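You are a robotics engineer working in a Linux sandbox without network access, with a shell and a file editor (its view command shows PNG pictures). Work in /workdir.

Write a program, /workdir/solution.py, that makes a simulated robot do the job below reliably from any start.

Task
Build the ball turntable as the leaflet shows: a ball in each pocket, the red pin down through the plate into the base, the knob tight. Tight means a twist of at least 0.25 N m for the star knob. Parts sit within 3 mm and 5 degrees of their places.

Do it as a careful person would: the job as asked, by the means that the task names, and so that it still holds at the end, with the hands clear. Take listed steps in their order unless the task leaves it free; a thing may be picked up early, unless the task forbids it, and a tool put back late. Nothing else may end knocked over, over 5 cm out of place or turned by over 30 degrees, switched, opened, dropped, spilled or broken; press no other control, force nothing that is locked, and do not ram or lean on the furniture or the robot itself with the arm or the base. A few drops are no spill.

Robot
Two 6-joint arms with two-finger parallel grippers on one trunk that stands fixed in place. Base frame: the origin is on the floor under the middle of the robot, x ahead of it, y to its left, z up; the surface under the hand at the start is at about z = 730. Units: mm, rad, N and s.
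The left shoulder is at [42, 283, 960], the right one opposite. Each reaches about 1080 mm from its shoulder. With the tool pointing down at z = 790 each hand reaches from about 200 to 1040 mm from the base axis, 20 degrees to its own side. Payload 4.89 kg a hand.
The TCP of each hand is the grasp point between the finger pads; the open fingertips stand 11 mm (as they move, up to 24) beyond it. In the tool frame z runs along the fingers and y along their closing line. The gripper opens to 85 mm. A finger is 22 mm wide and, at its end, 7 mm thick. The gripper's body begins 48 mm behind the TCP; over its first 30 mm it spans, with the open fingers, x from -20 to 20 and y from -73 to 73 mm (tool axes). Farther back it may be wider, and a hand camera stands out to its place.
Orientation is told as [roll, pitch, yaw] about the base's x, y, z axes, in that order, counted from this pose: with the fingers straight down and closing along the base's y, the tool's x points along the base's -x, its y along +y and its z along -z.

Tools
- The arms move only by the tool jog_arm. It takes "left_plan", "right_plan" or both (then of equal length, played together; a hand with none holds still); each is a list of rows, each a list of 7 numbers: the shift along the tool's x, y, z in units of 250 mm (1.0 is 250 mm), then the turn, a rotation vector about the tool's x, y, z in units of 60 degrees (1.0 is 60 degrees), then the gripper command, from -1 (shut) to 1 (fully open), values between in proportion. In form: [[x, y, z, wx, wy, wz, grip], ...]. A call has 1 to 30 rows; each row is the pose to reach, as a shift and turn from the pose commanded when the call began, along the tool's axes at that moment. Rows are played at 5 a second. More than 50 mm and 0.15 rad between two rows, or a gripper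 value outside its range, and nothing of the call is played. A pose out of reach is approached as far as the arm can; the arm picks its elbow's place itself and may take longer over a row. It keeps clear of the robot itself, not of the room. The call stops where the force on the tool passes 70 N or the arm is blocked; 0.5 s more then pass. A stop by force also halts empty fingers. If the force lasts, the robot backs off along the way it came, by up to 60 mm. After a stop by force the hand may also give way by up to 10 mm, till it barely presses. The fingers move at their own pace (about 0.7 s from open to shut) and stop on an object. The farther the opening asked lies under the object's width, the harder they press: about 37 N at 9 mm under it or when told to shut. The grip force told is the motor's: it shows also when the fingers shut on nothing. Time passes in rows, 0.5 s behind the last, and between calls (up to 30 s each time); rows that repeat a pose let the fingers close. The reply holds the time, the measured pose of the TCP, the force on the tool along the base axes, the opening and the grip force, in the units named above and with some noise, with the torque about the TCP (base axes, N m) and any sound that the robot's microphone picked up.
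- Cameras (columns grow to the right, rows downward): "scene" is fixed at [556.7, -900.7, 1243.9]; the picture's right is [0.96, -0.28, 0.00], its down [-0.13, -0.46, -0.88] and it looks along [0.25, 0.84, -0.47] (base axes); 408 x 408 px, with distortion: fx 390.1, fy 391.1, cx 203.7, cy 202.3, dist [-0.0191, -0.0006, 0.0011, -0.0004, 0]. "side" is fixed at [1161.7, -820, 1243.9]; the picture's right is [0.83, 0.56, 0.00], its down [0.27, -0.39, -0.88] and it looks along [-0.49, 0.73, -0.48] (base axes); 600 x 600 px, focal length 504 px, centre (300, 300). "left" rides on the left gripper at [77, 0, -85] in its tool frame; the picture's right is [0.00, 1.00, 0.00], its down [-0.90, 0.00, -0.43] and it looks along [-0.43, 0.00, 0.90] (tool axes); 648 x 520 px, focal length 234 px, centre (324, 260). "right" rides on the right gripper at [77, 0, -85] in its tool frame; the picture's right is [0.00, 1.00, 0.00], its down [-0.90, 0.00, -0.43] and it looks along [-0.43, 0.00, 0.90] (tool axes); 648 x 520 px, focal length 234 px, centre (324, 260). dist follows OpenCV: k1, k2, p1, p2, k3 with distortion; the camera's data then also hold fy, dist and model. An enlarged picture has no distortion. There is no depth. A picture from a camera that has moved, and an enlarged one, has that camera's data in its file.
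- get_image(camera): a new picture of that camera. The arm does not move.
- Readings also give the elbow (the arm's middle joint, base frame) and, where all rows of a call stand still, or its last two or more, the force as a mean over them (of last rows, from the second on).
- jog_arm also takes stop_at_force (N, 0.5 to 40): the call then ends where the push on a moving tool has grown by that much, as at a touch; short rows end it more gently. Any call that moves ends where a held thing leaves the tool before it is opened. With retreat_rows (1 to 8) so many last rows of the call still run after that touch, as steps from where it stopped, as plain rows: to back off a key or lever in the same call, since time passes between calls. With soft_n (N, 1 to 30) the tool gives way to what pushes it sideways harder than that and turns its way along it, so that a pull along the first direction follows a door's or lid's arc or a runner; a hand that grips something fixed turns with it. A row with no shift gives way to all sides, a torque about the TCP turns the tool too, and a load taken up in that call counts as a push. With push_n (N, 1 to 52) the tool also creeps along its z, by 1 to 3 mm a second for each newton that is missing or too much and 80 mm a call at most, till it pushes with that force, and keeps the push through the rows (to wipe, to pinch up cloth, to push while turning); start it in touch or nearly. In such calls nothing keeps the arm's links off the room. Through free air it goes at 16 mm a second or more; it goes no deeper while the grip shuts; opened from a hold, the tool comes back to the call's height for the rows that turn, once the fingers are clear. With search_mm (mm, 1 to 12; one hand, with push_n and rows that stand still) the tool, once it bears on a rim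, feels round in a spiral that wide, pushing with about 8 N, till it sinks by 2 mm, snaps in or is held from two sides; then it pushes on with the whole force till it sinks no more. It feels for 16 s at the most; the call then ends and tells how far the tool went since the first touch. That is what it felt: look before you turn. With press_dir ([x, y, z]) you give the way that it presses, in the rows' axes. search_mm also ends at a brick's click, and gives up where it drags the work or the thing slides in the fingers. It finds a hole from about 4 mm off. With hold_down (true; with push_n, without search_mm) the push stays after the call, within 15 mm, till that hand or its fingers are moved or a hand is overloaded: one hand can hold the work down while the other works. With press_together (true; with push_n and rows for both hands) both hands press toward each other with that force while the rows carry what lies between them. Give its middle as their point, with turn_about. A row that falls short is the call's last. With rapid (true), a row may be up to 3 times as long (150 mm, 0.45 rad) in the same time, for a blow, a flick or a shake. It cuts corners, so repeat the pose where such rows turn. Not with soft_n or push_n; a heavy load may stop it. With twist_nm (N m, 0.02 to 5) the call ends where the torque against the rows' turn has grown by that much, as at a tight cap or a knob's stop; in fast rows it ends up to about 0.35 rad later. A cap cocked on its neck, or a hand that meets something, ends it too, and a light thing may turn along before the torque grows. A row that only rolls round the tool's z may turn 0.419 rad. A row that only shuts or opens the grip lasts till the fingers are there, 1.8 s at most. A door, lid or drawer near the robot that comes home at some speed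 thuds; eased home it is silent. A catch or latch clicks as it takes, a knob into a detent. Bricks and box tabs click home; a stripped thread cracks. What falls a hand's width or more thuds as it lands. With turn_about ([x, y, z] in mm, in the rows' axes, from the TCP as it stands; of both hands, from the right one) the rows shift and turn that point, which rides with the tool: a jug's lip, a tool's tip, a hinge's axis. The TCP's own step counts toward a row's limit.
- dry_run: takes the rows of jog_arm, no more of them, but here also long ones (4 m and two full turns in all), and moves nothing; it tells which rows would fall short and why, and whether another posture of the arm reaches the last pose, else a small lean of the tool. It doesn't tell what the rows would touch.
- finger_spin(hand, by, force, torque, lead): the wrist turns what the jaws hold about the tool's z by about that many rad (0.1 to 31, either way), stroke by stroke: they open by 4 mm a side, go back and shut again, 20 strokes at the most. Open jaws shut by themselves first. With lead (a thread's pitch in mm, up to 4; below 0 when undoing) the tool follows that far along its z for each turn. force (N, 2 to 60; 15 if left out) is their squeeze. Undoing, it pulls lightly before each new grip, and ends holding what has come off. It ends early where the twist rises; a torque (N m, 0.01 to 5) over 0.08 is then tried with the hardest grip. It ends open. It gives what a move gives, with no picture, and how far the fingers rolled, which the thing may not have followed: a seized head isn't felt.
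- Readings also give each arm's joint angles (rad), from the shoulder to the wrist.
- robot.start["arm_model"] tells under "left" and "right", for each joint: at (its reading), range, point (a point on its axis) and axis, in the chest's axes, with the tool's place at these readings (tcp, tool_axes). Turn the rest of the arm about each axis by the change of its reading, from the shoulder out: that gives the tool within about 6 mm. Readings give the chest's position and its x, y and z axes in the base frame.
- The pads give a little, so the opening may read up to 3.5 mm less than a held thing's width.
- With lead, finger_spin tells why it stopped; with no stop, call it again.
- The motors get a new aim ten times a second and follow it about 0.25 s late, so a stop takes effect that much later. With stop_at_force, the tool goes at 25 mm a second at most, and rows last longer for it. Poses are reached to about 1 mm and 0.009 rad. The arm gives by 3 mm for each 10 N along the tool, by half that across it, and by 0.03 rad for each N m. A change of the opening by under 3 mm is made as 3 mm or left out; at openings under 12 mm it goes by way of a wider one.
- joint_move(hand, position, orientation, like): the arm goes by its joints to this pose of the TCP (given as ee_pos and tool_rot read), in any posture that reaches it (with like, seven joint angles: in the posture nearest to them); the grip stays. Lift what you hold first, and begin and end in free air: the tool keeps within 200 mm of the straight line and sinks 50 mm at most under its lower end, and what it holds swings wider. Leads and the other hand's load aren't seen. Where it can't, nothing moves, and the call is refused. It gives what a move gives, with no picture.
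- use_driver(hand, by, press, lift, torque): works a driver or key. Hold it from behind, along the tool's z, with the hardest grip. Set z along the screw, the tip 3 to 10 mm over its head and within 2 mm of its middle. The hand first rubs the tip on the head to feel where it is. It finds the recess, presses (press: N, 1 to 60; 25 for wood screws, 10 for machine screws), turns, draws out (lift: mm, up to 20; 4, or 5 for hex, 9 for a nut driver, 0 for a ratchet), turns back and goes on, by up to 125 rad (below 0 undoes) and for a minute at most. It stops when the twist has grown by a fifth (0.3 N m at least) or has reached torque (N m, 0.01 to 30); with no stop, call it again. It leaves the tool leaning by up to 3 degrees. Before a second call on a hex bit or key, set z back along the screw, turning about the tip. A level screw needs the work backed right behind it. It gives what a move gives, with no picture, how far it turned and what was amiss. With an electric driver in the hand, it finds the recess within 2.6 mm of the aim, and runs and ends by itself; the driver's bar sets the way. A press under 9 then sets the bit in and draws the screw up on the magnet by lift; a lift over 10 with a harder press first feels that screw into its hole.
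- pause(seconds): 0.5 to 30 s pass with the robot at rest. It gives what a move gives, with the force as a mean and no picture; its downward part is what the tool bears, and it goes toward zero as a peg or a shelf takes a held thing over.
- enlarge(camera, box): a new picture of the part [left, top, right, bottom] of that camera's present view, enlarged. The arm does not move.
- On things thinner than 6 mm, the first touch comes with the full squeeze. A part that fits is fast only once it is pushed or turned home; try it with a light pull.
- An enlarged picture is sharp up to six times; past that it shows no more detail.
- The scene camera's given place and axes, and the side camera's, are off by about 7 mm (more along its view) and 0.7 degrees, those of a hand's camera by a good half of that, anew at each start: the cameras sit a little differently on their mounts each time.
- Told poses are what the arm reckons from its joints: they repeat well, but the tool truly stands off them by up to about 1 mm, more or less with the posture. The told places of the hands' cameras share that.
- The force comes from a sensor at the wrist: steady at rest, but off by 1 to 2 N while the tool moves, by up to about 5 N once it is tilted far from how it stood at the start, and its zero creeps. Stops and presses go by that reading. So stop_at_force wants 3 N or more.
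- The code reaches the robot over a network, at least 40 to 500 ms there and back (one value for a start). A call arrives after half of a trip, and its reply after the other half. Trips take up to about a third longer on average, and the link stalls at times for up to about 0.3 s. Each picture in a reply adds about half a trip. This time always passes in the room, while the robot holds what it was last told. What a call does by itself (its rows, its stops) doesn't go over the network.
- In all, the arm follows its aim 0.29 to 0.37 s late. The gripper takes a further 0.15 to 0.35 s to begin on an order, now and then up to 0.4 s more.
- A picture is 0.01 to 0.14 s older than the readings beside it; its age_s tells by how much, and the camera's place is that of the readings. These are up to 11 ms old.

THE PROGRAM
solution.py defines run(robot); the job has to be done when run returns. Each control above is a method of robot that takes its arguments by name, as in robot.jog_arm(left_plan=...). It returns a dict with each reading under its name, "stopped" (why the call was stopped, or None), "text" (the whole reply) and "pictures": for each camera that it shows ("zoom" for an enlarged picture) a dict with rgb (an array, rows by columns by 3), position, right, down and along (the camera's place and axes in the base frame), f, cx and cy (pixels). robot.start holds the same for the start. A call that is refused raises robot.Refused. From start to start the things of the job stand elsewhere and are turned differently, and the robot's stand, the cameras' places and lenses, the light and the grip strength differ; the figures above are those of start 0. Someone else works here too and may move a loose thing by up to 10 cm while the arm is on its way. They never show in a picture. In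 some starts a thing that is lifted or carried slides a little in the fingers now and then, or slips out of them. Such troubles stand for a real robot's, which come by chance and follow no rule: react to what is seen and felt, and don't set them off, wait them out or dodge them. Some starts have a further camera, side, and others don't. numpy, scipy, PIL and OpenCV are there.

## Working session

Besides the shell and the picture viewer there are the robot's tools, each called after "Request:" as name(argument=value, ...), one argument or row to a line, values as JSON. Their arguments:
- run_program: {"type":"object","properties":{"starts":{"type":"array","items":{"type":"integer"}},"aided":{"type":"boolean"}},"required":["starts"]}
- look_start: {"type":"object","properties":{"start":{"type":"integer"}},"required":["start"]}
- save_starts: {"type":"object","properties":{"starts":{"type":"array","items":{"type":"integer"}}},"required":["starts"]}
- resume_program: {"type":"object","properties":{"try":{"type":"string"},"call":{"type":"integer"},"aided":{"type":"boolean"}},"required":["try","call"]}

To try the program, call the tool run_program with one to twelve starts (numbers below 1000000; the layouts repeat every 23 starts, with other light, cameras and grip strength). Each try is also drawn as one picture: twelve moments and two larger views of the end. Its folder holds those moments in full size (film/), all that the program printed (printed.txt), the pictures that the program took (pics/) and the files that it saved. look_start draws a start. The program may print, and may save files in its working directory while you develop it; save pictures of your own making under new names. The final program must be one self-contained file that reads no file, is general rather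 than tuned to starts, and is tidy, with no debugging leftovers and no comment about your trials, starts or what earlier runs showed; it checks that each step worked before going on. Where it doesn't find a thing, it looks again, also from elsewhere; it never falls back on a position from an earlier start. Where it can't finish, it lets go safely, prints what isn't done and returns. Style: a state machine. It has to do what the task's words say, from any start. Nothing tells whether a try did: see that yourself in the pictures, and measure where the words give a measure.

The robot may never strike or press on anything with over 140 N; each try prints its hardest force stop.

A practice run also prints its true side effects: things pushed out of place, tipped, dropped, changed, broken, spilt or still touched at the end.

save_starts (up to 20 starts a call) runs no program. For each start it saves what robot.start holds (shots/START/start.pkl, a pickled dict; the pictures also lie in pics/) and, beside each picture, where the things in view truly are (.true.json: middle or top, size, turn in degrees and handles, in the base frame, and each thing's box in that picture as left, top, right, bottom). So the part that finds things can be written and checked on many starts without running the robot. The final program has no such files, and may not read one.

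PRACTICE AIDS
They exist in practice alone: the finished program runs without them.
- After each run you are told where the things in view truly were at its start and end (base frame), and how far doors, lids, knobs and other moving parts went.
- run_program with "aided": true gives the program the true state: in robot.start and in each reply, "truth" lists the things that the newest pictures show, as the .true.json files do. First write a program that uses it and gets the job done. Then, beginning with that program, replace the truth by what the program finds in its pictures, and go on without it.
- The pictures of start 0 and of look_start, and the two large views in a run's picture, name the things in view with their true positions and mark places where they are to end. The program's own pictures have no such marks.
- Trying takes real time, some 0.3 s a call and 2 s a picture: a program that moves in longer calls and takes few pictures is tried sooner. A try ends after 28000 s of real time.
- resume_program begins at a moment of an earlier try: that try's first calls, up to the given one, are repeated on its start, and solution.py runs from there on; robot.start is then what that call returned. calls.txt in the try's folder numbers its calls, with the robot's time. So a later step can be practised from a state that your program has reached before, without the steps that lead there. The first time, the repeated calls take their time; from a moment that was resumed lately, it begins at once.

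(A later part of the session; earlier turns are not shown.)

```bash
cd /workdir && ls && wc -l src/*.py && cat build.sh && cat src/10_geometry.py src/20_hand.py
```

```text
__pycache__
build.sh
chk.py
dev
pics
runs
shots
show.py
solution.py
src
start0
  117 src/10_geometry.py
  202 src/20_hand.py
  144 src/30_parts.py
  232 src/40_vision.py
  109 src/50_table.py
  125 src/60_plan.py
  399 src/70_job.py
 1328 total
#!/bin/bash
cd /workdir; cat src/*.py > dev/core.py; cp dev/core.py solution.py
if [ -n "$1" ]; then cat dev/rec.py "$@" >> solution.py; fi
python3 -m py_compile solution.py
"""Builds the ball turntable: cage, eight balls, plate, index pin, washer, star knob.

The program is a state machine (class Job). It sees with the two hand cameras, which it
first calibrates on the turntable's base. Lengths are in mm, angles in rad, forces in N.
"""
from dataclasses import dataclass, field

import cv2
import numpy as np
from scipy import ndimage
from scipy.optimize import least_squares
from scipy.spatial.transform import Rotation


class Setback(Exception):
    """A step did not work; the job looks again and goes on from what it sees."""


# ---------------------------------------------------------------------------- geometry

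UP = np.array([0.0, 0.0, 1.0])
POINTING_DOWN = np.diag([-1.0, 1.0, -1.0])
DEG = np.pi / 180
TABLE = 730.0
CRUISE = 850.0          # TCP height at which the fingers pass over everything on the table


def length(vector):
    return np.linalg.norm(vector, axis=-1)


def unit(vector):
    return vector / np.maximum(length(vector), 1e-9)[..., None]


def wrap(angle, period=2 * np.pi):
    return (angle + period / 2) % period - period / 2


def heading(angle):
    """The level unit vector(s) at this angle from the x axis."""
    return np.stack([np.cos(angle), np.sin(angle), np.zeros_like(angle)], axis=-1)


def bearing(vector):
    return np.arctan2(vector[..., 1], vector[..., 0])


def apart(a, b):
    """Distance as seen from above."""
    return length((a - b)[..., :2])


def at_height(point, z):
    return np.array([point[0], point[1], z])


def turn(rotation_vector):
    return cv2.Rodrigues(np.asarray(rotation_vector, float))[0]


def turn_vector(matrix):
    return Rotation.from_matrix(matrix).as_rotvec()


def swing(a, b):
    """Rotation vector of the shortest turn that takes direction a to direction b."""
    axis = np.cross(a, b)
    return unit(axis) * np.arctan2(length(axis), a @ b)


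def tool_rotation(yaw, lean=0.0, towards=0.0):
    """Fingers down at this yaw, then leaned so that they point towards a bearing."""
    return turn(lean * heading(towards - np.pi / 2)) @ turn(yaw * UP) @ POINTING_DOWN


def circle(radius, z=0.0, count=48, centre=(0.0, 0.0)):
    angles = np.linspace(0, 2 * np.pi, count, endpoint=False)
    return radius * heading(angles) + [centre[0], centre[1], z]


@dataclass
class Pose:
    pos: np.ndarray
    rot: np.ndarray = field(default_factory=lambda: np.eye(3))

    @property
    def axis(self):
        return self.rot[:, 2]

    @property
    def yaw(self):
        return bearing(self.rot[:, 0])

    def outer(self, points):
        return self.pos + points @ self.rot.T

    def inner(self, points):
        return (points - self.pos) @ self.rot

    def inverse(self):
        return Pose(-self.pos @ self.rot, self.rot.T)

    def shifted(self, shift):
        return Pose(self.pos + shift, self.rot)

    def raised_to(self, z):
        return Pose(at_height(self.pos, max(z, self.pos[2])), self.rot)

    def __matmul__(self, other):
        return Pose(self.outer(other.pos), self.rot @ other.rot)


def upright(point, yaw=0.0):
    return Pose(np.array(point, float), turn(yaw * UP))


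# ---------------------------------------------------------------------------- arms

FULL_OPENING = 85.0
HALF_PAD = 11.0
CAMERA = np.array([77.0, 0.0, -85.0])
CAMERA_AXES = np.array([[0.0, 1.0, 0.0], [-0.9026, 0.0, -0.4305], [-0.4305, 0.0, 0.9026]]).T
ROW_SHIFT, ROW_TURN, ROWS_A_CALL = 45.0, 0.14, 20
WRIST_ROLL = 2.9
SPARE_REACH = 8.0


def fingertip(opening):
    """How far the fingertips stand beyond the TCP; the linkage moves them on an arc."""
    return np.sqrt(57.5 ** 2 - (opening / 2 - 5.7) ** 2) - 33.0


def gripper_boxes(opening):
    """The hand as boxes in the tool frame: their low corners and their high corners."""
    pad, tip = opening / 2, fingertip(opening)
    finger = [[-HALF_PAD, pad, tip - 5, HALF_PAD, pad + 8, tip],
              [-HALF_PAD, pad, tip - 38, HALF_PAD, pad + 14, tip - 5],
              [-16, pad, tip - 46, 16, pad + 22, tip - 36],
              [-20, pad - 3, tip - 64, 20, min(pad + 42, 75), tip - 44]]
    mirrored = [[x0, -y1, z0, x1, -y0, z1] for x0, y0, z0, x1, y1, z1 in finger]
    body = [[-20, -75, -100, 20, 75, -40], [-42, -45, -290, 42, 45, -75],
            [60, -17, -122, 108, 17, -74]]
    boxes = np.array(finger + mirrored + body)
    return boxes[:, :3], boxes[:, 3:]


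def box_corners(low, high):
    pick = np.indices((2, 2, 2)).reshape(3, -1).T.astype(bool)
    return np.where(pick, high[:, None], low[:, None])


class Hand:
    """One arm with its gripper, force sensor and camera."""

    def __init__(self, robot, name):
        self.robot, self.name = robot, name
        self.mount_error = np.zeros(6)      # of the camera: shift in mm, turn in mrad
        self.frame_error = np.zeros(3)      # told position minus true position
        self.read(robot.start)
        self.aim, self.fixes = self.pose, 1
        self.opening = 0.0 if self.grip_force > 5 else min(self.width, FULL_OPENING)
        self.measure_links(robot.start)

    def measure_links(self, start):
        model = start["arm_model"][self.name]
        points, axes = np.array(model["point"]), np.array(model["axis"])
        across = axes[1]
        self.shoulder = points[0] + start["chest position"]
        self.arm_length = sum(length(np.cross(points[b] - points[a], across))
                              for a, b in ((1, 3), (3, 4)))
        self.side_step = (points[5] - points[0]) @ across
        self.wrist_link = abs((points[6] - points[5]) @ axes[5])
        self.tool_length = abs((model["tcp"] - points[5]) @ axes[6])

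    def read(self, reply):
        told = Rotation.from_euler("xyz", reply[self.name + "_tool_rot"]).as_matrix()
        self.pose = Pose(np.array(reply[self.name + "_ee_pos"]) - self.frame_error,
                         told @ POINTING_DOWN)
        self.force = np.array(reply[self.name + "_ft_force"])
        self.moment = np.array(reply[self.name + "_moment"])
        self.width = reply[self.name + "_width"]
        self.grip_force = reply[self.name + "_grip_force"]

    def set_errors(self, mount_error, frame_error):
        shift = self.frame_error - frame_error
        self.pose, self.aim = self.pose.shifted(shift), self.aim.shifted(shift)
        self.mount_error, self.frame_error = mount_error, frame_error

    def outward(self, point):
        """Bearing of the arm's plane when its wrist is over this point."""
        reach = point - self.shoulder
        return bearing(reach) - np.arcsin(self.side_step / max(length(reach[:2]), 150.0))

    def posture(self, pose):
        """The end of the forearm and the roll of the wrist for a pose of the tool."""
        wrist = pose.pos - self.tool_length * pose.axis
        across = heading(self.outward(wrist) + np.pi / 2)
        forward = unit(np.cross(pose.axis, across))
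        roll = np.arctan2(-forward @ pose.rot[:, 1], -forward @ pose.rot[:, 0])
        return wrist - self.side_step * across - self.wrist_link * forward, roll

    def spare_reach(self, pose):
        return self.arm_length - length(self.posture(pose)[0] - self.shoulder)

    def reaches(self, pose, spare=SPARE_REACH):
        return self.spare_reach(pose) >= spare and abs(self.posture(pose)[1]) <= WRIST_ROLL

    def within_reach(self, pose):
        """The pose, drawn in level towards the shoulder as far as the arm needs."""
        inward = -unit(at_height(pose.pos - self.shoulder, 0.0))
        for _ in range(4):
            pose = pose.shifted(inward * max(0.0, SPARE_REACH / 2 - self.spare_reach(pose)))
        return pose

    def lean_and_yaw(self, pose):
        """Orientation as a lean and a yaw, the yaw counted the way the wrist has to turn."""
        lean = swing(-UP, pose.axis)
        yaw = bearing(-(turn(-lean) @ pose.rot)[:, 0])
        joints = self.outward(pose.pos) + self.posture(pose)[1]
        return lean, joints + wrap(yaw - joints)

    def line(self, start, goal, step, turn_step=ROW_TURN):
        """Poses along a straight line, one for each row."""
        (lean0, yaw0), (lean1, yaw1) = self.lean_and_yaw(start), self.lean_and_yaw(goal)
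        angle = length(lean1 - lean0) + abs(yaw1 - yaw0)
        count = int(max(length(goal.pos - start.pos) / step, angle / turn_step)) + 1
        return [self.within_reach(Pose(
            start.pos + s * (goal.pos - start.pos),
            turn(lean0 + s * (lean1 - lean0)) @ tool_rotation(yaw0 + s * (yaw1 - yaw0))))
            for s in np.arange(1, count + 1) / count]

    def play(self, poses, **options):
        """Runs the poses as rows. Returns why the robot stopped early, or None."""
        grip = 2 * self.opening / FULL_OPENING - 1
        for first in range(0, len(poses), ROWS_A_CALL):
            part = poses[first:first + ROWS_A_CALL]
            steps = [self.aim.inverse() @ pose for pose in part]
            rows = [[*map(float, step.pos / 250), *map(float, turn_vector(step.rot) / (60 * DEG)),
                     grip] for step in steps]
            reply = self.robot.jog_arm(**{self.name + "_plan": rows}, **options)
            self.aim = part[-1]
            self.follow(reply, lost_track=bool(reply["stopped"]) or "push_n" in options)
            if reply["stopped"]:
                return reply["stopped"]
        return None

    def follow(self, reply, lost_track):
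        """Keeps `aim` at the pose that the robot was last commanded to.

        Rows count from that pose, and the readings only scatter round it, so they are averaged.
        """
        self.read(reply)
        shift = self.pose.pos - self.aim.pos
        twist = turn_vector(self.pose.rot @ self.aim.rot.T)
        if lost_track or length(shift) > 2.0 or length(twist) > 0.02:
            self.aim, self.fixes = self.pose, 0
        elif length(self.force) < 3.0:
            self.fixes = min(self.fixes + 1, 8)
            self.aim = Pose(self.aim.pos + shift / self.fixes,
                            turn(twist / self.fixes) @ self.aim.rot)

    def move(self, *goals, step=ROW_SHIFT, **options):
        """Goes through the goals in straight lines. Returns why it stopped early, or None."""
        poses = [self.aim]
        for goal in goals:
            poses += self.line(poses[-1], goal, step)
            poses.append(poses[-1])
        return self.play(poses[1:], **options)

    def travel(self, goal, height=CRUISE, step=ROW_SHIFT):
        """Goes up to a safe height, across, and down to the goal."""
        stops = [self.within_reach(self.aim.raised_to(height))] if self.aim.pos[2] < height - 3 else []
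        if goal.pos[2] < height - 3:
            stops.append(self.within_reach(goal.raised_to(height)))
        stopped = self.move(*stops, goal, step=step)
        if stopped:
            raise Setback(f"the {self.name} arm was stopped: {stopped}")

    def set_opening(self, opening):
        self.opening = opening
        self.play([self.aim] * 4)

    def park(self):
        side = np.sign(self.shoulder[1])
        place = Pose(self.shoulder + [460.0, side * 20.0, 50.0], tool_rotation(0.0))
        if length(self.aim.pos - place.pos) > 10:
            self.travel(place)

    def viewpoint(self, target, distance, roll=0.0, lean=0.0, aside=0.0):
        """A reachable pose from which the camera sees the target clear of the fingers."""
        sight = unit(np.array([-np.tan(22 * DEG), np.tan(aside), 1.0]))
        outward = self.outward(target)
        for lean in np.arange(lean, 50 * DEG, 3 * DEG):
            rot = tool_rotation(outward + roll, lean, outward)
            pose = Pose(target - rot @ (CAMERA + distance * sight), rot).raised_to(CRUISE)
            if self.reaches(pose):
                break
        return self.within_reach(pose)

    def look(self, box):
        """A picture of this part [left, top, right, bottom] of the camera's view."""
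        reply = self.robot.enlarge(camera=self.name, box=[int(edge) for edge in box])
        return View(self, reply["pictures"]["zoom"])

    def look_at(self, points, margin):
        """A picture enlarged round these points."""
        frame = self.robot.start["pictures"][self.name]
        size = np.array(frame["rgb"].shape[1::-1])
        seen = (self.pose @ Pose(CAMERA, CAMERA_AXES)).inner(np.atleast_2d(points))
        depth = np.maximum(seen[:, 2:], 30.0)
        pixels = size / 2 + frame["f"] * seen[:, :2] / depth
        border = frame["f"] * margin / depth * length(seen)[:, None] / depth
        low, high = (pixels - border).min(axis=0), (pixels + border).max(axis=0)
        half = size / 2 * np.clip(np.max((high - low) / size), 1 / 6, 0.9)
        centre = np.clip((low + high) / 2, half, size - half)
        return self.look([*(centre - half), *(centre + half)])
```

```bash
cd /workdir && cat src/30_parts.py src/40_vision.py
```

```text
# ---------------------------------------------------------------------------- parts
# A part's frame has its origin in the middle of its foot and z up its axis.

BASE_TOP = 20.0
SPINDLE_TOP = 76.0
BALL_RADIUS = 9.5
POCKETS = circle(41.0, count=8)
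INDEX_HOLE = np.array([65.2, 0.0, 0.0])
CAGE_DISC, PLATE_DISC, PLATE_HUB = 6.0, 8.0, 24.0
WASHER_THICKNESS = 4.0
PIN_SHAFT, PIN_LENGTH = 35.0, 58.6
PLATE_SEAT = BASE_TOP + 2 * BALL_RADIUS

# Weights on red, green and blue: what the inside of an outline has more of than the outside.
BRIGHT = np.array([1.0, 1.0, 1.0]) / 3
RED = np.array([1.0, -0.5, -0.5])
GREEN = np.array([-0.5, 1.0, -0.5])
YELLOW = np.array([0.5, 0.5, -1.0])
STEEL = np.array([-0.5, 0.0, 1.5])
STEEL_ON_GREEN = np.array([1.0, 0.0, 0.0])


@dataclass
class Outline:
    """A closed line on a part along which a picture shows an edge."""
    points: np.ndarray
    contrast: np.ndarray = None     # None: lighter or darker
    shown: np.ndarray = True


def facing(points, eye):
    """Where the wall of a round part faces the eye."""
    return np.sum(unit(points * [1, 1, 0]) * unit(eye - points), axis=1) > 0.2


def disc(radius, bottom, top, contrast, eye, count=72):
    foot = circle(radius, bottom, count)
    return [Outline(circle(radius, top, count), contrast), Outline(foot, contrast, facing(foot, eye))]


def silhouette(points, eye, count=60):
    """The line round a convex body, given by points on it, as the eye sees it."""
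    rays = (points - eye) @ turn(swing(UP, unit(points.mean(axis=0) - eye)))
    flat = (1000 * rays[:, :2] / rays[:, 2:]).astype(np.float32)
    hull = cv2.convexHull(flat, returnPoints=False)[:, 0]
    hull = np.append(hull, hull[0])
    along = np.append(0, np.cumsum(length(np.diff(flat[hull], axis=0))))
    stations = np.linspace(0, along[-1], count, endpoint=False)
    return np.stack([np.interp(stations, along, points[hull, k]) for k in range(3)], axis=1)


def base_rim(eye):
    rim = circle(75.0, BASE_TOP, 72)
    return Outline(rim, GREEN, ~facing(rim, eye))


def base_outlines(eye):
    return [Outline(circle(48.15, BASE_TOP, 90), STEEL_ON_GREEN),
            Outline(circle(33.95, BASE_TOP, 72), -STEEL_ON_GREEN), base_rim(eye)]


def cage_outlines(eye):
    pockets = [Outline(circle(9.53, CAGE_DISC, 14, pocket), -YELLOW - BRIGHT / 3) for pocket in POCKETS]
    return disc(56.0, 0.0, CAGE_DISC, YELLOW + BRIGHT / 3, eye) + pockets


def plate_outlines(eye):
    return disc(74.9, 0.3, PLATE_DISC - 0.3, BRIGHT, eye) + [Outline(circle(19.85, PLATE_HUB - 1.2, 24))]


def ball_outlines(eye):
    centre = BALL_RADIUS * UP
    ring = circle(BALL_RADIUS, 0.0, 40) @ turn(swing(UP, unit(centre - eye))).T
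    return [Outline(centre + ring, BRIGHT)]


def pin_outlines(eye):
    head = np.vstack([circle(8.5, PIN_SHAFT), circle(8.5, PIN_LENGTH - 2), circle(7.0, PIN_LENGTH)])
    return [Outline(silhouette(head, eye), RED)]


def washer_outlines(eye):
    rims = np.vstack([circle(18.0, 0.3), circle(18.0, WASHER_THICKNESS - 0.3)])
    return [Outline(silhouette(rims, eye), YELLOW),
            Outline(circle(8.9, WASHER_THICKNESS, 24))]


def star(z):
    angles = np.linspace(0, 2 * np.pi, 72, endpoint=False)
    return (22.3 + 1.6 * np.cos(6 * angles))[:, None] * heading(angles) + z * UP


def knob_outlines(eye):
    skirt = star(11.0)
    return [Outline(star(22.0)), Outline(skirt, -BRIGHT, facing(skirt, eye))]


@dataclass(frozen=True, eq=False)
class Part:
    """What is known of a part beforehand."""
    name: str
    outlines: callable
    profile: tuple          # cylinders that it is made of: radius, bottom, top
    cue: Outline            # a level rim that gives it away from afar
    period: float = 0.0     # of its outlines round the axis; 0 if they are round
    foot: float = 0.0       # over the table, where it waits
    width: float = 0.0      # between the fingers
    grip_height: float = 0.0
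    grip_depth: float = 0.0     # of the fingertips beyond that point, at the most
    grip_floor: float = 0.0     # the fingers stay above this height

    @property
    def radius(self):
        return max(radius for radius, _, _ in self.profile)

    @property
    def height(self):
        return max(top for _, _, top in self.profile)


BASE = Part("base", base_outlines, ((75, 0, BASE_TOP), (8, BASE_TOP, 67), (5, 67, SPINDLE_TOP)),
            Outline(circle(75, BASE_TOP, 240), GREEN))
CAGE = Part("cage", cage_outlines, ((56, 0, CAGE_DISC), (15, CAGE_DISC, 18)), Outline(circle(56, 5, 180), YELLOW),
            period=45 * DEG, width=30, grip_height=13, grip_depth=6, grip_floor=8)
PLATE = Part("plate", plate_outlines, ((75, 0, PLATE_DISC), (20, PLATE_DISC, PLATE_HUB)), Outline(circle(75, 6, 240), BRIGHT),
             width=40, grip_height=17, grip_depth=7, grip_floor=10)
BALL = Part("ball", ball_outlines, ((BALL_RADIUS, 0, 2 * BALL_RADIUS),), Outline(circle(7.5, BALL_RADIUS), STEEL),
            width=19, grip_height=BALL_RADIUS, grip_depth=6.5, grip_floor=2)
PIN = Part("pin", pin_outlines, ((5, 0, PIN_SHAFT), (8.5, PIN_SHAFT, PIN_LENGTH)), Outline(circle(10, 47), RED),
           width=17, grip_height=47, grip_depth=9, grip_floor=38)
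WASHER = Part("washer", washer_outlines, ((18, 0, WASHER_THICKNESS),), Outline(circle(18, 3), YELLOW),
              foot=16, width=36, grip_height=2, grip_depth=3, grip_floor=-8)
KNOB = Part("knob", knob_outlines, ((12, 0, 11), (24, 11, 23), (12, 23, 27)), Outline(star(22.0)),
            period=60 * DEG, width=44, grip_height=16.5, grip_depth=9, grip_floor=5)


@dataclass(eq=False)
class Thing:
    """A part where it was seen."""
    part: Part
    pose: Pose
    support: float = 1.0    # share of its outlines that the pictures bore out


# ---------------------------------------------------------------------------- seeing

ON_TABLE = np.array([5.0, 5.0, 0.0, 0.0, 0.0, 0.3])     # leeway of a fit: shifts, then turns
ANY_HEIGHT = np.array([5.0, 5.0, 5.0, 0.0, 0.0, 0.3])


def sample(image, pixels, outside=np.nan):
    """The image at these pixel positions, which may have any shape."""
    flat = np.clip(pixels, -9, 9999).astype(np.float32).reshape(-1, 2)
    rows = np.resize(flat, (-(-len(flat) // 1024), 1024, 2))
    values = cv2.remap(image, rows, None, cv2.INTER_LINEAR, borderValue=(outside,) * 3)
    return values.reshape(rows.size // 2, -1)[:len(flat)].reshape(pixels.shape[:-1] + image.shape[2:])


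class View:
    """A picture from a hand camera, and where it was taken from."""

    def __init__(self, hand, picture):
        self.hand = hand
        self.told = Pose(np.array(picture["position"]),
                         np.array([picture["right"], picture["down"], picture["along"]]).T)
        self.focal = picture["f"]
        self.centre = np.array([picture["cx"], picture["cy"]]) - 0.5
        self.rgb = cv2.GaussianBlur(picture["rgb"].astype(np.float32), (0, 0), 1.0)
        self.correct(hand.mount_error, hand.frame_error)
        self.clear = np.ones(self.rgb.shape[:2], np.float32)
        for corners in box_corners(*gripper_boxes(hand.width))[:-2]:
            self.paint(self.clear, hand.pose.outer(corners))

    def correct(self, mount_error, frame_error):
        self.camera = self.told.shifted(-frame_error) @ Pose(mount_error[:3], turn(mount_error[3:] / 1000))

    def paint(self, mask, corners):
        """Zeroes the mask where it shows the convex body with these corners."""
        if self.camera.inner(corners)[:, 2].min() > 0:
            pixels = np.clip(self.project(corners), -9999, 9999).astype(np.int32)
            cv2.fillConvexPoly(mask, cv2.convexHull(pixels), 0.0)

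    def hide(self, thing):
        """Leaves out of account what the thing covers."""
        for radius, bottom, top in thing.part.profile:
            rims = np.vstack([circle(radius + 1, bottom - 0.5), circle(radius + 1, top + 0.5)])
            self.paint(self.clear, thing.pose.outer(rims))

    def project(self, points):
        seen = self.camera.inner(points)
        return self.centre + self.focal * seen[..., :2] / np.maximum(seen[..., 2:], 1.0)

    def scale(self, point):
        """Pixels for each mm at that point."""
        return self.focal / max(self.camera.inner(point)[2], 1.0)

    def shows(self, points):
        return sample(self.clear, self.project(points), 0.0) > 0.99

    def colours(self, points):
        """Logarithms of red, green and blue where these points appear; nan where they don't."""
        colours = np.log(sample(self.rgb, self.project(points)) + 10)
        return np.where(self.shows(points)[..., None], colours, np.nan)

    def trace(self, outlines, pose):
        """The outlines of a part at a pose: points, inward normals in the picture, contrasts."""
        pieces = []
        for line in outlines(pose.inner(self.camera.pos)):
            pixels = self.project(pose.outer(line.points))
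            tangents = np.roll(pixels, -1, axis=0) - np.roll(pixels, 1, axis=0)
            normals = unit(tangents[:, ::-1] * [1, -1])
            normals *= np.sign(np.sum(normals * (pixels.mean(axis=0) - pixels)))
            contrasts = np.tile(np.zeros(3) if line.contrast is None else line.contrast, (len(pixels), 1))
            keep = np.broadcast_to(line.shown, len(pixels))
            pieces.append((line.points[keep], normals[keep], contrasts[keep]))
        return [np.concatenate(column) for column in zip(*pieces)]

    def edges(self, outlines, pose, reach):
        """Looks for the edge within `reach` mm of each visible point of the outlines."""
        points, normals, contrasts = self.trace(outlines, pose)
        visible = self.shows(pose.outer(points))
        points, normals, contrasts = points[visible], normals[visible], contrasts[visible]
        if not len(points):
            return Edges(self, points, normals, normals, np.zeros(0, bool))
        pixels = self.project(pose.outer(points))
        span = int(max(5, reach * self.scale(pose.pos))) + 2
        steps = np.arange(-span, span + 1.0)
        profiles = sample(self.rgb, pixels[:, None] + steps[:, None] * normals[:, None])
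        slopes = np.nan_to_num(rise(profiles[:, 2:] - profiles[:, :-2], contrasts[:, None]))
        slopes -= ndimage.uniform_filter1d(np.maximum(slopes, 0), 13, axis=1, mode="nearest")
        best = np.argmax(slopes * (1 - 0.6 * (steps[1:-1] / span) ** 2), axis=1)
        rows, peak = np.arange(len(points)), np.clip(best, 1, slopes.shape[1] - 2)
        before, at, after = (slopes[rows, peak + k] for k in (-1, 0, 1))
        offset = 0.5 * (before - after) / np.minimum(before - 2 * at + after, -1e-6)
        found = (peak == best) & (np.abs(offset) < 1) & (at > 1.2)
        places = pixels + (steps[peak + 1] + np.clip(offset, -1, 1))[:, None] * normals
        return Edges(self, points, places, normals, found)


def rise(differences, contrasts):
    """How much colour differences go the way of their contrasts (either way, for none)."""
    return np.where(contrasts.any(axis=-1), np.sum(differences * contrasts, axis=-1),
                    np.abs(differences @ BRIGHT))


@dataclass
class Edges:
    """Points on a part, and where one picture shows the edges that belong to them."""
    view: View
    points: np.ndarray
    places: np.ndarray
    normals: np.ndarray
    found: np.ndarray

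    def misses(self, pose):
        """In pixels."""
        off = self.view.project(pose.outer(self.points)) - self.places
        return np.sum(off * self.normals, axis=1)[self.found]

    def hits(self, pose):
        return np.sum(np.abs(self.misses(pose)) < 0.8 + 0.12 * self.view.scale(pose.pos))


def robust_solve(residuals, start, leeway, tolerance):
    """Least squares that ignores outliers and keeps near the start; no leeway, no change."""
    free = np.flatnonzero(leeway)
    values = np.array(start, float)
    for _ in range(5):
        now = residuals(values)
        nudges = np.eye(len(values))[free] * leeway * 1e-3
        slopes = np.stack([(residuals(values + nudge) - now) / 1e-3 for nudge in nudges], axis=1)
        weighted = slopes.T / (1 + (now / tolerance) ** 2) / (1 + tolerance ** 2)
        pull = (values - start)[free] / leeway[free]
        values[free] -= leeway[free] * np.linalg.solve(weighted @ slopes + np.eye(len(free)),
                                                       weighted @ now + pull)
    return values


def fit(outlines, views, guess, leeway=ON_TABLE, reach=3.0, axes=np.eye(3), pivot=0.0):
    """Moves the outlines onto the edges in the views; returns the pose and its support.

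    The leeway counts along and about `axes`; turns are about the point `pivot` mm up the part.
    """
    def moved(values):
        rot = turn(axes @ values[3:]) @ guess.rot
        return Pose(guess.pos + axes @ values[:3] + pivot * (guess.axis - rot[:, 2]), rot)

    values, edges = np.zeros(6), []
    for width in (reach, reach, (reach + 1) / 2, 1.0):
        edges = [view.edges(outlines, moved(values), width) for view in views]
        tolerance = max(0.5, width * np.mean([view.scale(guess.pos) for view in views]) / 6)
        values = robust_solve(lambda v: np.concatenate([e.misses(moved(v)) for e in edges]),
                              values, leeway, tolerance)
    pose = moved(values)
    edges = [view.edges(outlines, pose, 2.0) for view in views]
    return pose, sum(e.hits(pose) for e in edges) / max(20, sum(len(e.points) for e in edges))


def slide(part, views, guess, radius, step, outlines=None):
    """Tries the outlines at places and turns round the guess; returns the best pose."""
    ticks = np.arange(-radius, radius + step / 2, step)
    shifts = np.stack(np.meshgrid(ticks, ticks, [0.0]), axis=-1).reshape(-1, 3)
    best, best_score = guess, -np.inf
    for yaw in np.arange(0, part.period or 1.0, 5 * DEG if part.period else 1.0):
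        pose = Pose(guess.pos, guess.rot @ turn(yaw * UP))
        score = np.zeros(len(shifts))
        for view in views:
            points, normals, contrasts = view.trace(outlines or part.outlines, pose)
            pixels = view.project(pose.outer(points) + shifts[:, None])
            across = normals * max(1.5, 0.7 * step * view.scale(pose.pos))
            inside, outside = (np.log(sample(view.rgb, pixels + side * across) + 10) for side in (1, -1))
            votes = np.nan_to_num(np.tanh(rise(inside - outside, contrasts) / 0.15))
            score += np.sum(votes * sample(view.clear, pixels, 0.0), axis=1)
        if score.max() > best_score:
            best, best_score = pose.shifted(shifts[score.argmax()]), score.max()
    return best


def locate(part, views, guess, radius, leeway=ON_TABLE, outlines=None):
    """Finds a part within `radius` mm of the guess."""
    step = max(1.5, radius / 8)
    rough = slide(part, views, guess, radius, step, outlines)
    return Thing(part, *fit(outlines or part.outlines, views, rough, leeway, reach=1.3 * step))


def index_hole(views, pose, top):
    """The pose of a disc, turned so that its x axis points at its index hole, or None."""
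    angles = np.arange(0, 360, 1.5) * DEG
    places = INDEX_HOLE[0] * heading(angles)[:, None] + top * UP

    def brightness(radius):
        ring = pose.outer(places + circle(radius, count=12))
        return np.array([view.colours(ring) @ BRIGHT for view in views]).mean(axis=2)

    darker = brightness(8.0) - brightness(3.5)
    darker = np.nansum(darker, axis=0) / np.maximum(1, np.isfinite(darker).sum(axis=0))
    if darker.max() < 0.25:
        return None
    turned = Pose(pose.pos, pose.rot @ turn(angles[darker.argmax()] * UP))
    hole = [Outline(circle(5.5, top - 0.3, 32, INDEX_HOLE), -BRIGHT)]
    return fit(lambda eye: hole, views, turned, np.array([0, 0, 0, 0, 0, 0.03]), reach=2.0)[0]


def calibrate(hand, views, guess):
    """The camera's mounting error and the base's pose, from views of the base; or None."""
    leeway = np.array([4.0, 4.0, 8.0, 8.0, 8.0, 8.0, 20.0, 20.0, 20.0])

    def seen_alone(view):
        pose = slide(BASE, [view], guess, 25.0, 2.5)
        for reach in (6.0, 2.0):
            pose = fit(base_outlines, [view], pose, 4 * ANY_HEIGHT * [1, 1, 1, 0, 0, 0], reach)[0]
        return view.edges(base_outlines, pose, 1.0)

    def base_at(values):
        for view in views:
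            view.correct(values[:6], hand.frame_error)
        return guess.shifted(values[6:])

    def misses(values):
        base = base_at(values)
        return np.concatenate([e.misses(base) for e in edges])

    values = np.append(hand.mount_error, np.zeros(3))
    edges = [seen_alone(view) for view in views]
    for tolerance in (30.0, 3.0, 0.5):
        values = robust_solve(misses, values, leeway, tolerance)
    for _ in range(2):
        base = base_at(values)
        edges = [view.edges(base_outlines, base, 1.0) for view in views]
        values = robust_solve(misses, values, leeway, 0.4)
    base = base_at(values)
    if min(e.hits(base) / max(100, len(e.points)) for e in edges) < 0.55:
        return None
    return values[:6], base
```

```bash
cd /workdir && cat src/50_table.py src/60_plan.py
```

```text
# ---------------------------------------------------------------------------- the table

CELL = 2.0
MAP = np.stack(np.meshgrid(np.arange(480, 1160, CELL), np.arange(-640, 640, CELL), [TABLE],
                           indexing="ij"), axis=-1)[:, :, 0]


def rim_scores(part, views):
    """For each cell of the map, how well the edges round it match the rim of the part."""
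    rim, signed = part.cue.points, part.cue.contrast is not None
    directions, seen = np.zeros(MAP.shape[:2], complex), np.zeros(MAP.shape[:2])
    for view in views:
        image = view.colours(MAP + (part.foot + rim[0, 2]) * UP) @ (part.cue.contrast if signed else BRIGHT)
        slope = np.gradient(image, axis=0) + 1j * np.gradient(image, axis=1)
        seen += np.isfinite(slope)
        slope = np.nan_to_num(slope)
        slope /= np.abs(slope) + 0.05
        directions += slope if signed else slope ** 2
    directions /= seen + 0.5

    half = int(length(rim[:, :2]).max() / CELL) + 4
    scores = []
    for yaw in [0.0] if signed else np.arange(0, part.period, 10 * DEG):
        points = (rim[:, 0] + 1j * rim[:, 1]) * np.exp(1j * yaw) / CELL
        normals = np.exp(1j * np.angle(1j * (np.roll(points, -1) - np.roll(points, 1))))
        kernel = np.zeros((2 * half + 1,) * 2, complex)
        cells = tuple(np.round(axis).astype(int) + half for axis in (points.real, points.imag))
        np.add.at(kernel, cells, (normals if signed else normals ** 2) / len(points))
        kernel = ndimage.gaussian_filter(kernel, 0.7)
        scores.append(sum(cv2.filter2D(take(directions), -1, take(kernel)) for take in (np.real, np.imag)))
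    return np.max(scores, axis=0)


def gleam(views, foot):
    """How much brighter than its surroundings a colourless spot is, as a steel ball is."""
    centre, gleams = foot + BALL_RADIUS * UP, []
    for view in views:
        square = turn(swing(UP, unit(view.camera.pos - centre))).T
        inside = view.colours(centre + np.vstack([circle(r, count=12) for r in (1.5, 3.5, 5.5)]) @ square)
        around = view.colours(centre + circle(14.0, count=24) @ square)
        if np.isfinite(inside).all() and np.isfinite(around).all():
            tint = abs(np.median(inside[:, 0] - inside[:, 2]))
            gleams.append(np.quantile(inside @ BRIGHT, 0.8) - np.quantile(around[:, 2], 0.7)
                          - max(0.0, 2 * tint - 0.4))
    return np.median(gleams) if gleams else 0.0


def find(part, views, known, count=1):
    """Up to `count` such parts on the table, away from the things that are known."""
    scores = rim_scores(part, views)
    for thing in known:
        scores[apart(MAP, thing.pose.pos) < thing.part.radius + 0.5 * part.radius] = 0
    peaks = np.argwhere((scores == ndimage.maximum_filter(scores, 9)) & (scores > 0.08))
    found = []
    for i, j in peaks[np.argsort(-scores[tuple(peaks.T)])][:count + 7]:
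        foot = MAP[i, j] + part.foot * UP
        showing = [view for view in views if view.shows(foot + part.cue.points[0, 2] * UP)]
        if part is BALL:
            found.append(Thing(BALL, upright(foot), gleam(showing, foot)))
        elif showing:
            found.append(locate(part, showing, upright(foot), 4.5))
    return sorted((thing for thing in found if thing.support > 0.33), key=lambda t: -t.support)[:count]


def surface(thing):
    """Points on the top and sides of a thing."""
    if thing.part is BALL:
        rings = [circle(BALL_RADIUS * np.cos(a), BALL_RADIUS * (1 + np.sin(a)), 30)
                 for a in np.linspace(0, np.pi / 2, 8)]
        return thing.pose.pos + np.vstack(rings)
    rings = []
    for radius, bottom, top in thing.part.profile:
        rings += [circle(radius, z, int(2.5 * radius) + 6) for z in np.arange(top, bottom, -4.0)]
        rings += [circle(r, top, int(1.5 * r) + 4) for r in np.arange(radius - 4, 0, -4.0)]
    return thing.pose.outer(np.vstack(rings))


def clutter_map(view, things):
    """For each pixel: 1 on something unknown, -1 on the bare table, 0 where it can't be told."""
    colours = np.log(view.rgb + 10)
    brightness = colours @ BRIGHT
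    tints = colours - brightness[..., None]
    grey = (length(tints) < 0.15) & (view.clear > 0)
    if not grey.any():
        return np.zeros_like(view.clear)
    odd = length(tints - np.median(tints[grey], axis=0)) > 0.16
    odd |= brightness > np.median(brightness[grey]) + 0.6
    verdict = np.where(odd, 1, -1).astype(np.float32) * view.clear
    for thing in things:
        for radius, bottom, top in thing.part.profile:
            rims = np.vstack([circle(radius + 2, bottom - 1, 24), circle(radius + 2, top + 1, 24)])
            view.paint(verdict, thing.pose.outer(rims))
    return verdict


def clutter(views, things):
    """Points in everything on the table that is not a part, carved out with the views."""
    verdicts = [clutter_map(view, things) for view in views]
    points, layers = MAP.reshape(-1, 3), []
    for z in np.arange(2.0, 36.0, 4.0):
        said = np.array([sample(verdict, view.project(points + z * UP), 0.0)
                         for view, verdict in zip(views, verdicts)])
        points = points[(said.max(axis=0) > 0.5) & (said.min(axis=0) > -0.5)]
        if not len(points):
            break
        layers.append(points + z * UP)
    return np.vstack(layers or [np.zeros((0, 3))])


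# ---------------------------------------------------------------------------- planning grips

YAWS = np.arange(0, 360, 10) * DEG
LEANS = np.array([0, 5, 10, 15, 20, 25, 30, 35, 40, 45]) * DEG


def clearance(pose, openings, obstacles):
    """The gap between the hand, at any of these openings, and the obstacle points."""
    local = pose.inner(obstacles)[:, None]
    gaps = [30.0]
    for opening in openings:
        for low, high in zip(*gripper_boxes(opening)):
            gaps.append(length(np.maximum(np.maximum(low - local, local - high), 0)).min(initial=30.0))
    return min(gaps)


def lowest(pose, opening):
    return pose.outer(box_corners(*gripper_boxes(opening)))[..., 2].min()


def open_for(part):
    """The opening with which the fingers come down round a part."""
    return part.width + (12.0 if part is BALL else 18.0)


def let_go_of(part):
    return part.width + (4.5 if part is BALL else 10.0)


def cheapest(options, extra_cost):
    """The best of (cost, option) pairs, where a costly check may add to each cost; or None."""
    best, best_cost = None, np.inf
    for cost, option in sorted(options, key=lambda pair: pair[0]):
        if cost >= best_cost:
            break
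        cost += extra_cost(option)
        if cost < best_cost:
            best, best_cost = option, cost
    return best


def effort(hand, pose):
    """A cost that prefers fingers straight down, the wrist mid-range and the elbow bent."""
    return (np.arccos(min(1.0, -pose.axis[2])) / (5 * DEG) + 0.5 * hand.posture(pose)[1] ** 2
            + max(0.0, 25 - hand.spare_reach(pose)) / 10)


def workable(hand, pose):
    return hand.reaches(pose) and hand.reaches(pose.raised_to(CRUISE), SPARE_REACH / 2)


def grip_poses(hand, thing):
    """Poses of the tool that would hold a standing part, each with a cost."""
    part = thing.part
    point = thing.pose.pos + part.grip_height * UP
    outward = hand.outward(point)
    if part is BALL:
        rotations = [tool_rotation(yaw, lean, outward) for yaw in outward + YAWS for lean in LEANS]
    else:
        yaws = thing.pose.yaw + np.arange(6) * 60 * DEG if part is KNOB else outward + YAWS
        rotations = [tool_rotation(yaw, lean, yaw) for yaw in yaws for lean in np.append(LEANS, -LEANS[1:])]
    for rot in rotations:
        for sideways in (0.0, -4.0, 4.0) if part is BALL else (0.0,):
            slope_x, slope_y, slope_z = rot[2]
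            room = (part.grip_height - part.grip_floor - HALF_PAD * abs(slope_x) - sideways * slope_x
                    - (open_for(part) / 2 + 8) * abs(slope_y))
            depth = min(part.grip_depth, room / -slope_z)
            pose = Pose(point - rot @ [sideways, 0.0, fingertip(part.width) - depth], rot)
            if depth >= part.grip_depth / 2 and workable(hand, pose):
                yield effort(hand, pose) + abs(sideways) / 2 + (part.grip_depth - depth), pose


def release_poses(hand, part, held, foot):
    """Poses of the tool that put the held part upright at `foot`, each with a cost."""
    outward = hand.outward(foot)
    if part is BALL:
        centre = held.outer(BALL_RADIUS * UP)
        rotations = [tool_rotation(yaw, lean, outward) for yaw in outward + YAWS for lean in LEANS[:6]]
        poses = [Pose(foot + BALL_RADIUS * UP - rot @ centre, rot) for rot in rotations]
    else:
        poses = [upright(foot, yaw) @ held.inverse() for yaw in YAWS / 2 + np.pi * np.arange(2)[:, None] for yaw in yaw]
    return [(effort(hand, pose), pose) for pose in poses if workable(hand, pose)]


def plan_grip(hands, thing, obstacles, destination, straight=False):
    """A hand and a pose to take the thing with, such that it can go to the destination."""
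    part = thing.part
    obstacles = obstacles[apart(obstacles, thing.pose.pos) < 140]
    onward = {}

    def extra_cost(option):
        hand, pose = option
        key = (hand.name, 0 if part is BALL else round(pose.rot[2, 0], 2))
        if key not in onward:
            releases = release_poses(hand, part, pose.inverse() @ thing.pose, destination)
            onward[key] = min((cost for cost, _ in releases), default=np.inf)
        if onward[key] == np.inf or lowest(pose, open_for(part)) < TABLE + 1.5:
            return np.inf
        gap = clearance(pose, (open_for(part), part.width), obstacles)
        return onward[key] + (np.inf if gap < 0.5 else max(0.0, 7 - gap) ** 2 / 2)

    return cheapest([(cost, (hand, pose)) for hand in hands for cost, pose in grip_poses(hand, thing)
                     if not straight or pose.axis[2] < -0.9999], extra_cost)


def plan_release(hand, part, held, feet, obstacles, preference=lambda pose: 0.0):
    """The index of one of the places `feet`, and the pose in which to let the part go there.

    Where the fingers have no room at the very bottom, it is let go from just above.
    """
    drops = np.arange(0.0, 12.5, 1.5) if part in (BALL, WASHER) else [0.0]
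    options = [(cost + preference(pose) + 1.5 * drop, (index, pose.shifted(drop * UP)))
               for index, foot in enumerate(feet) for cost, pose in release_poses(hand, part, held, foot)
               for drop in drops]
    obstacles = obstacles[apart(obstacles, np.mean(feet, axis=0)) < 180]

    def extra_cost(option):
        pose = option[1]
        near = obstacles[obstacles[:, 2] > lowest(pose, part.width) - 3]
        gap = clearance(pose, (let_go_of(part), part.width), near)
        return np.inf if gap < 0.7 else 2 * max(0.0, 2.5 - gap)

    return cheapest(options, extra_cost)
```

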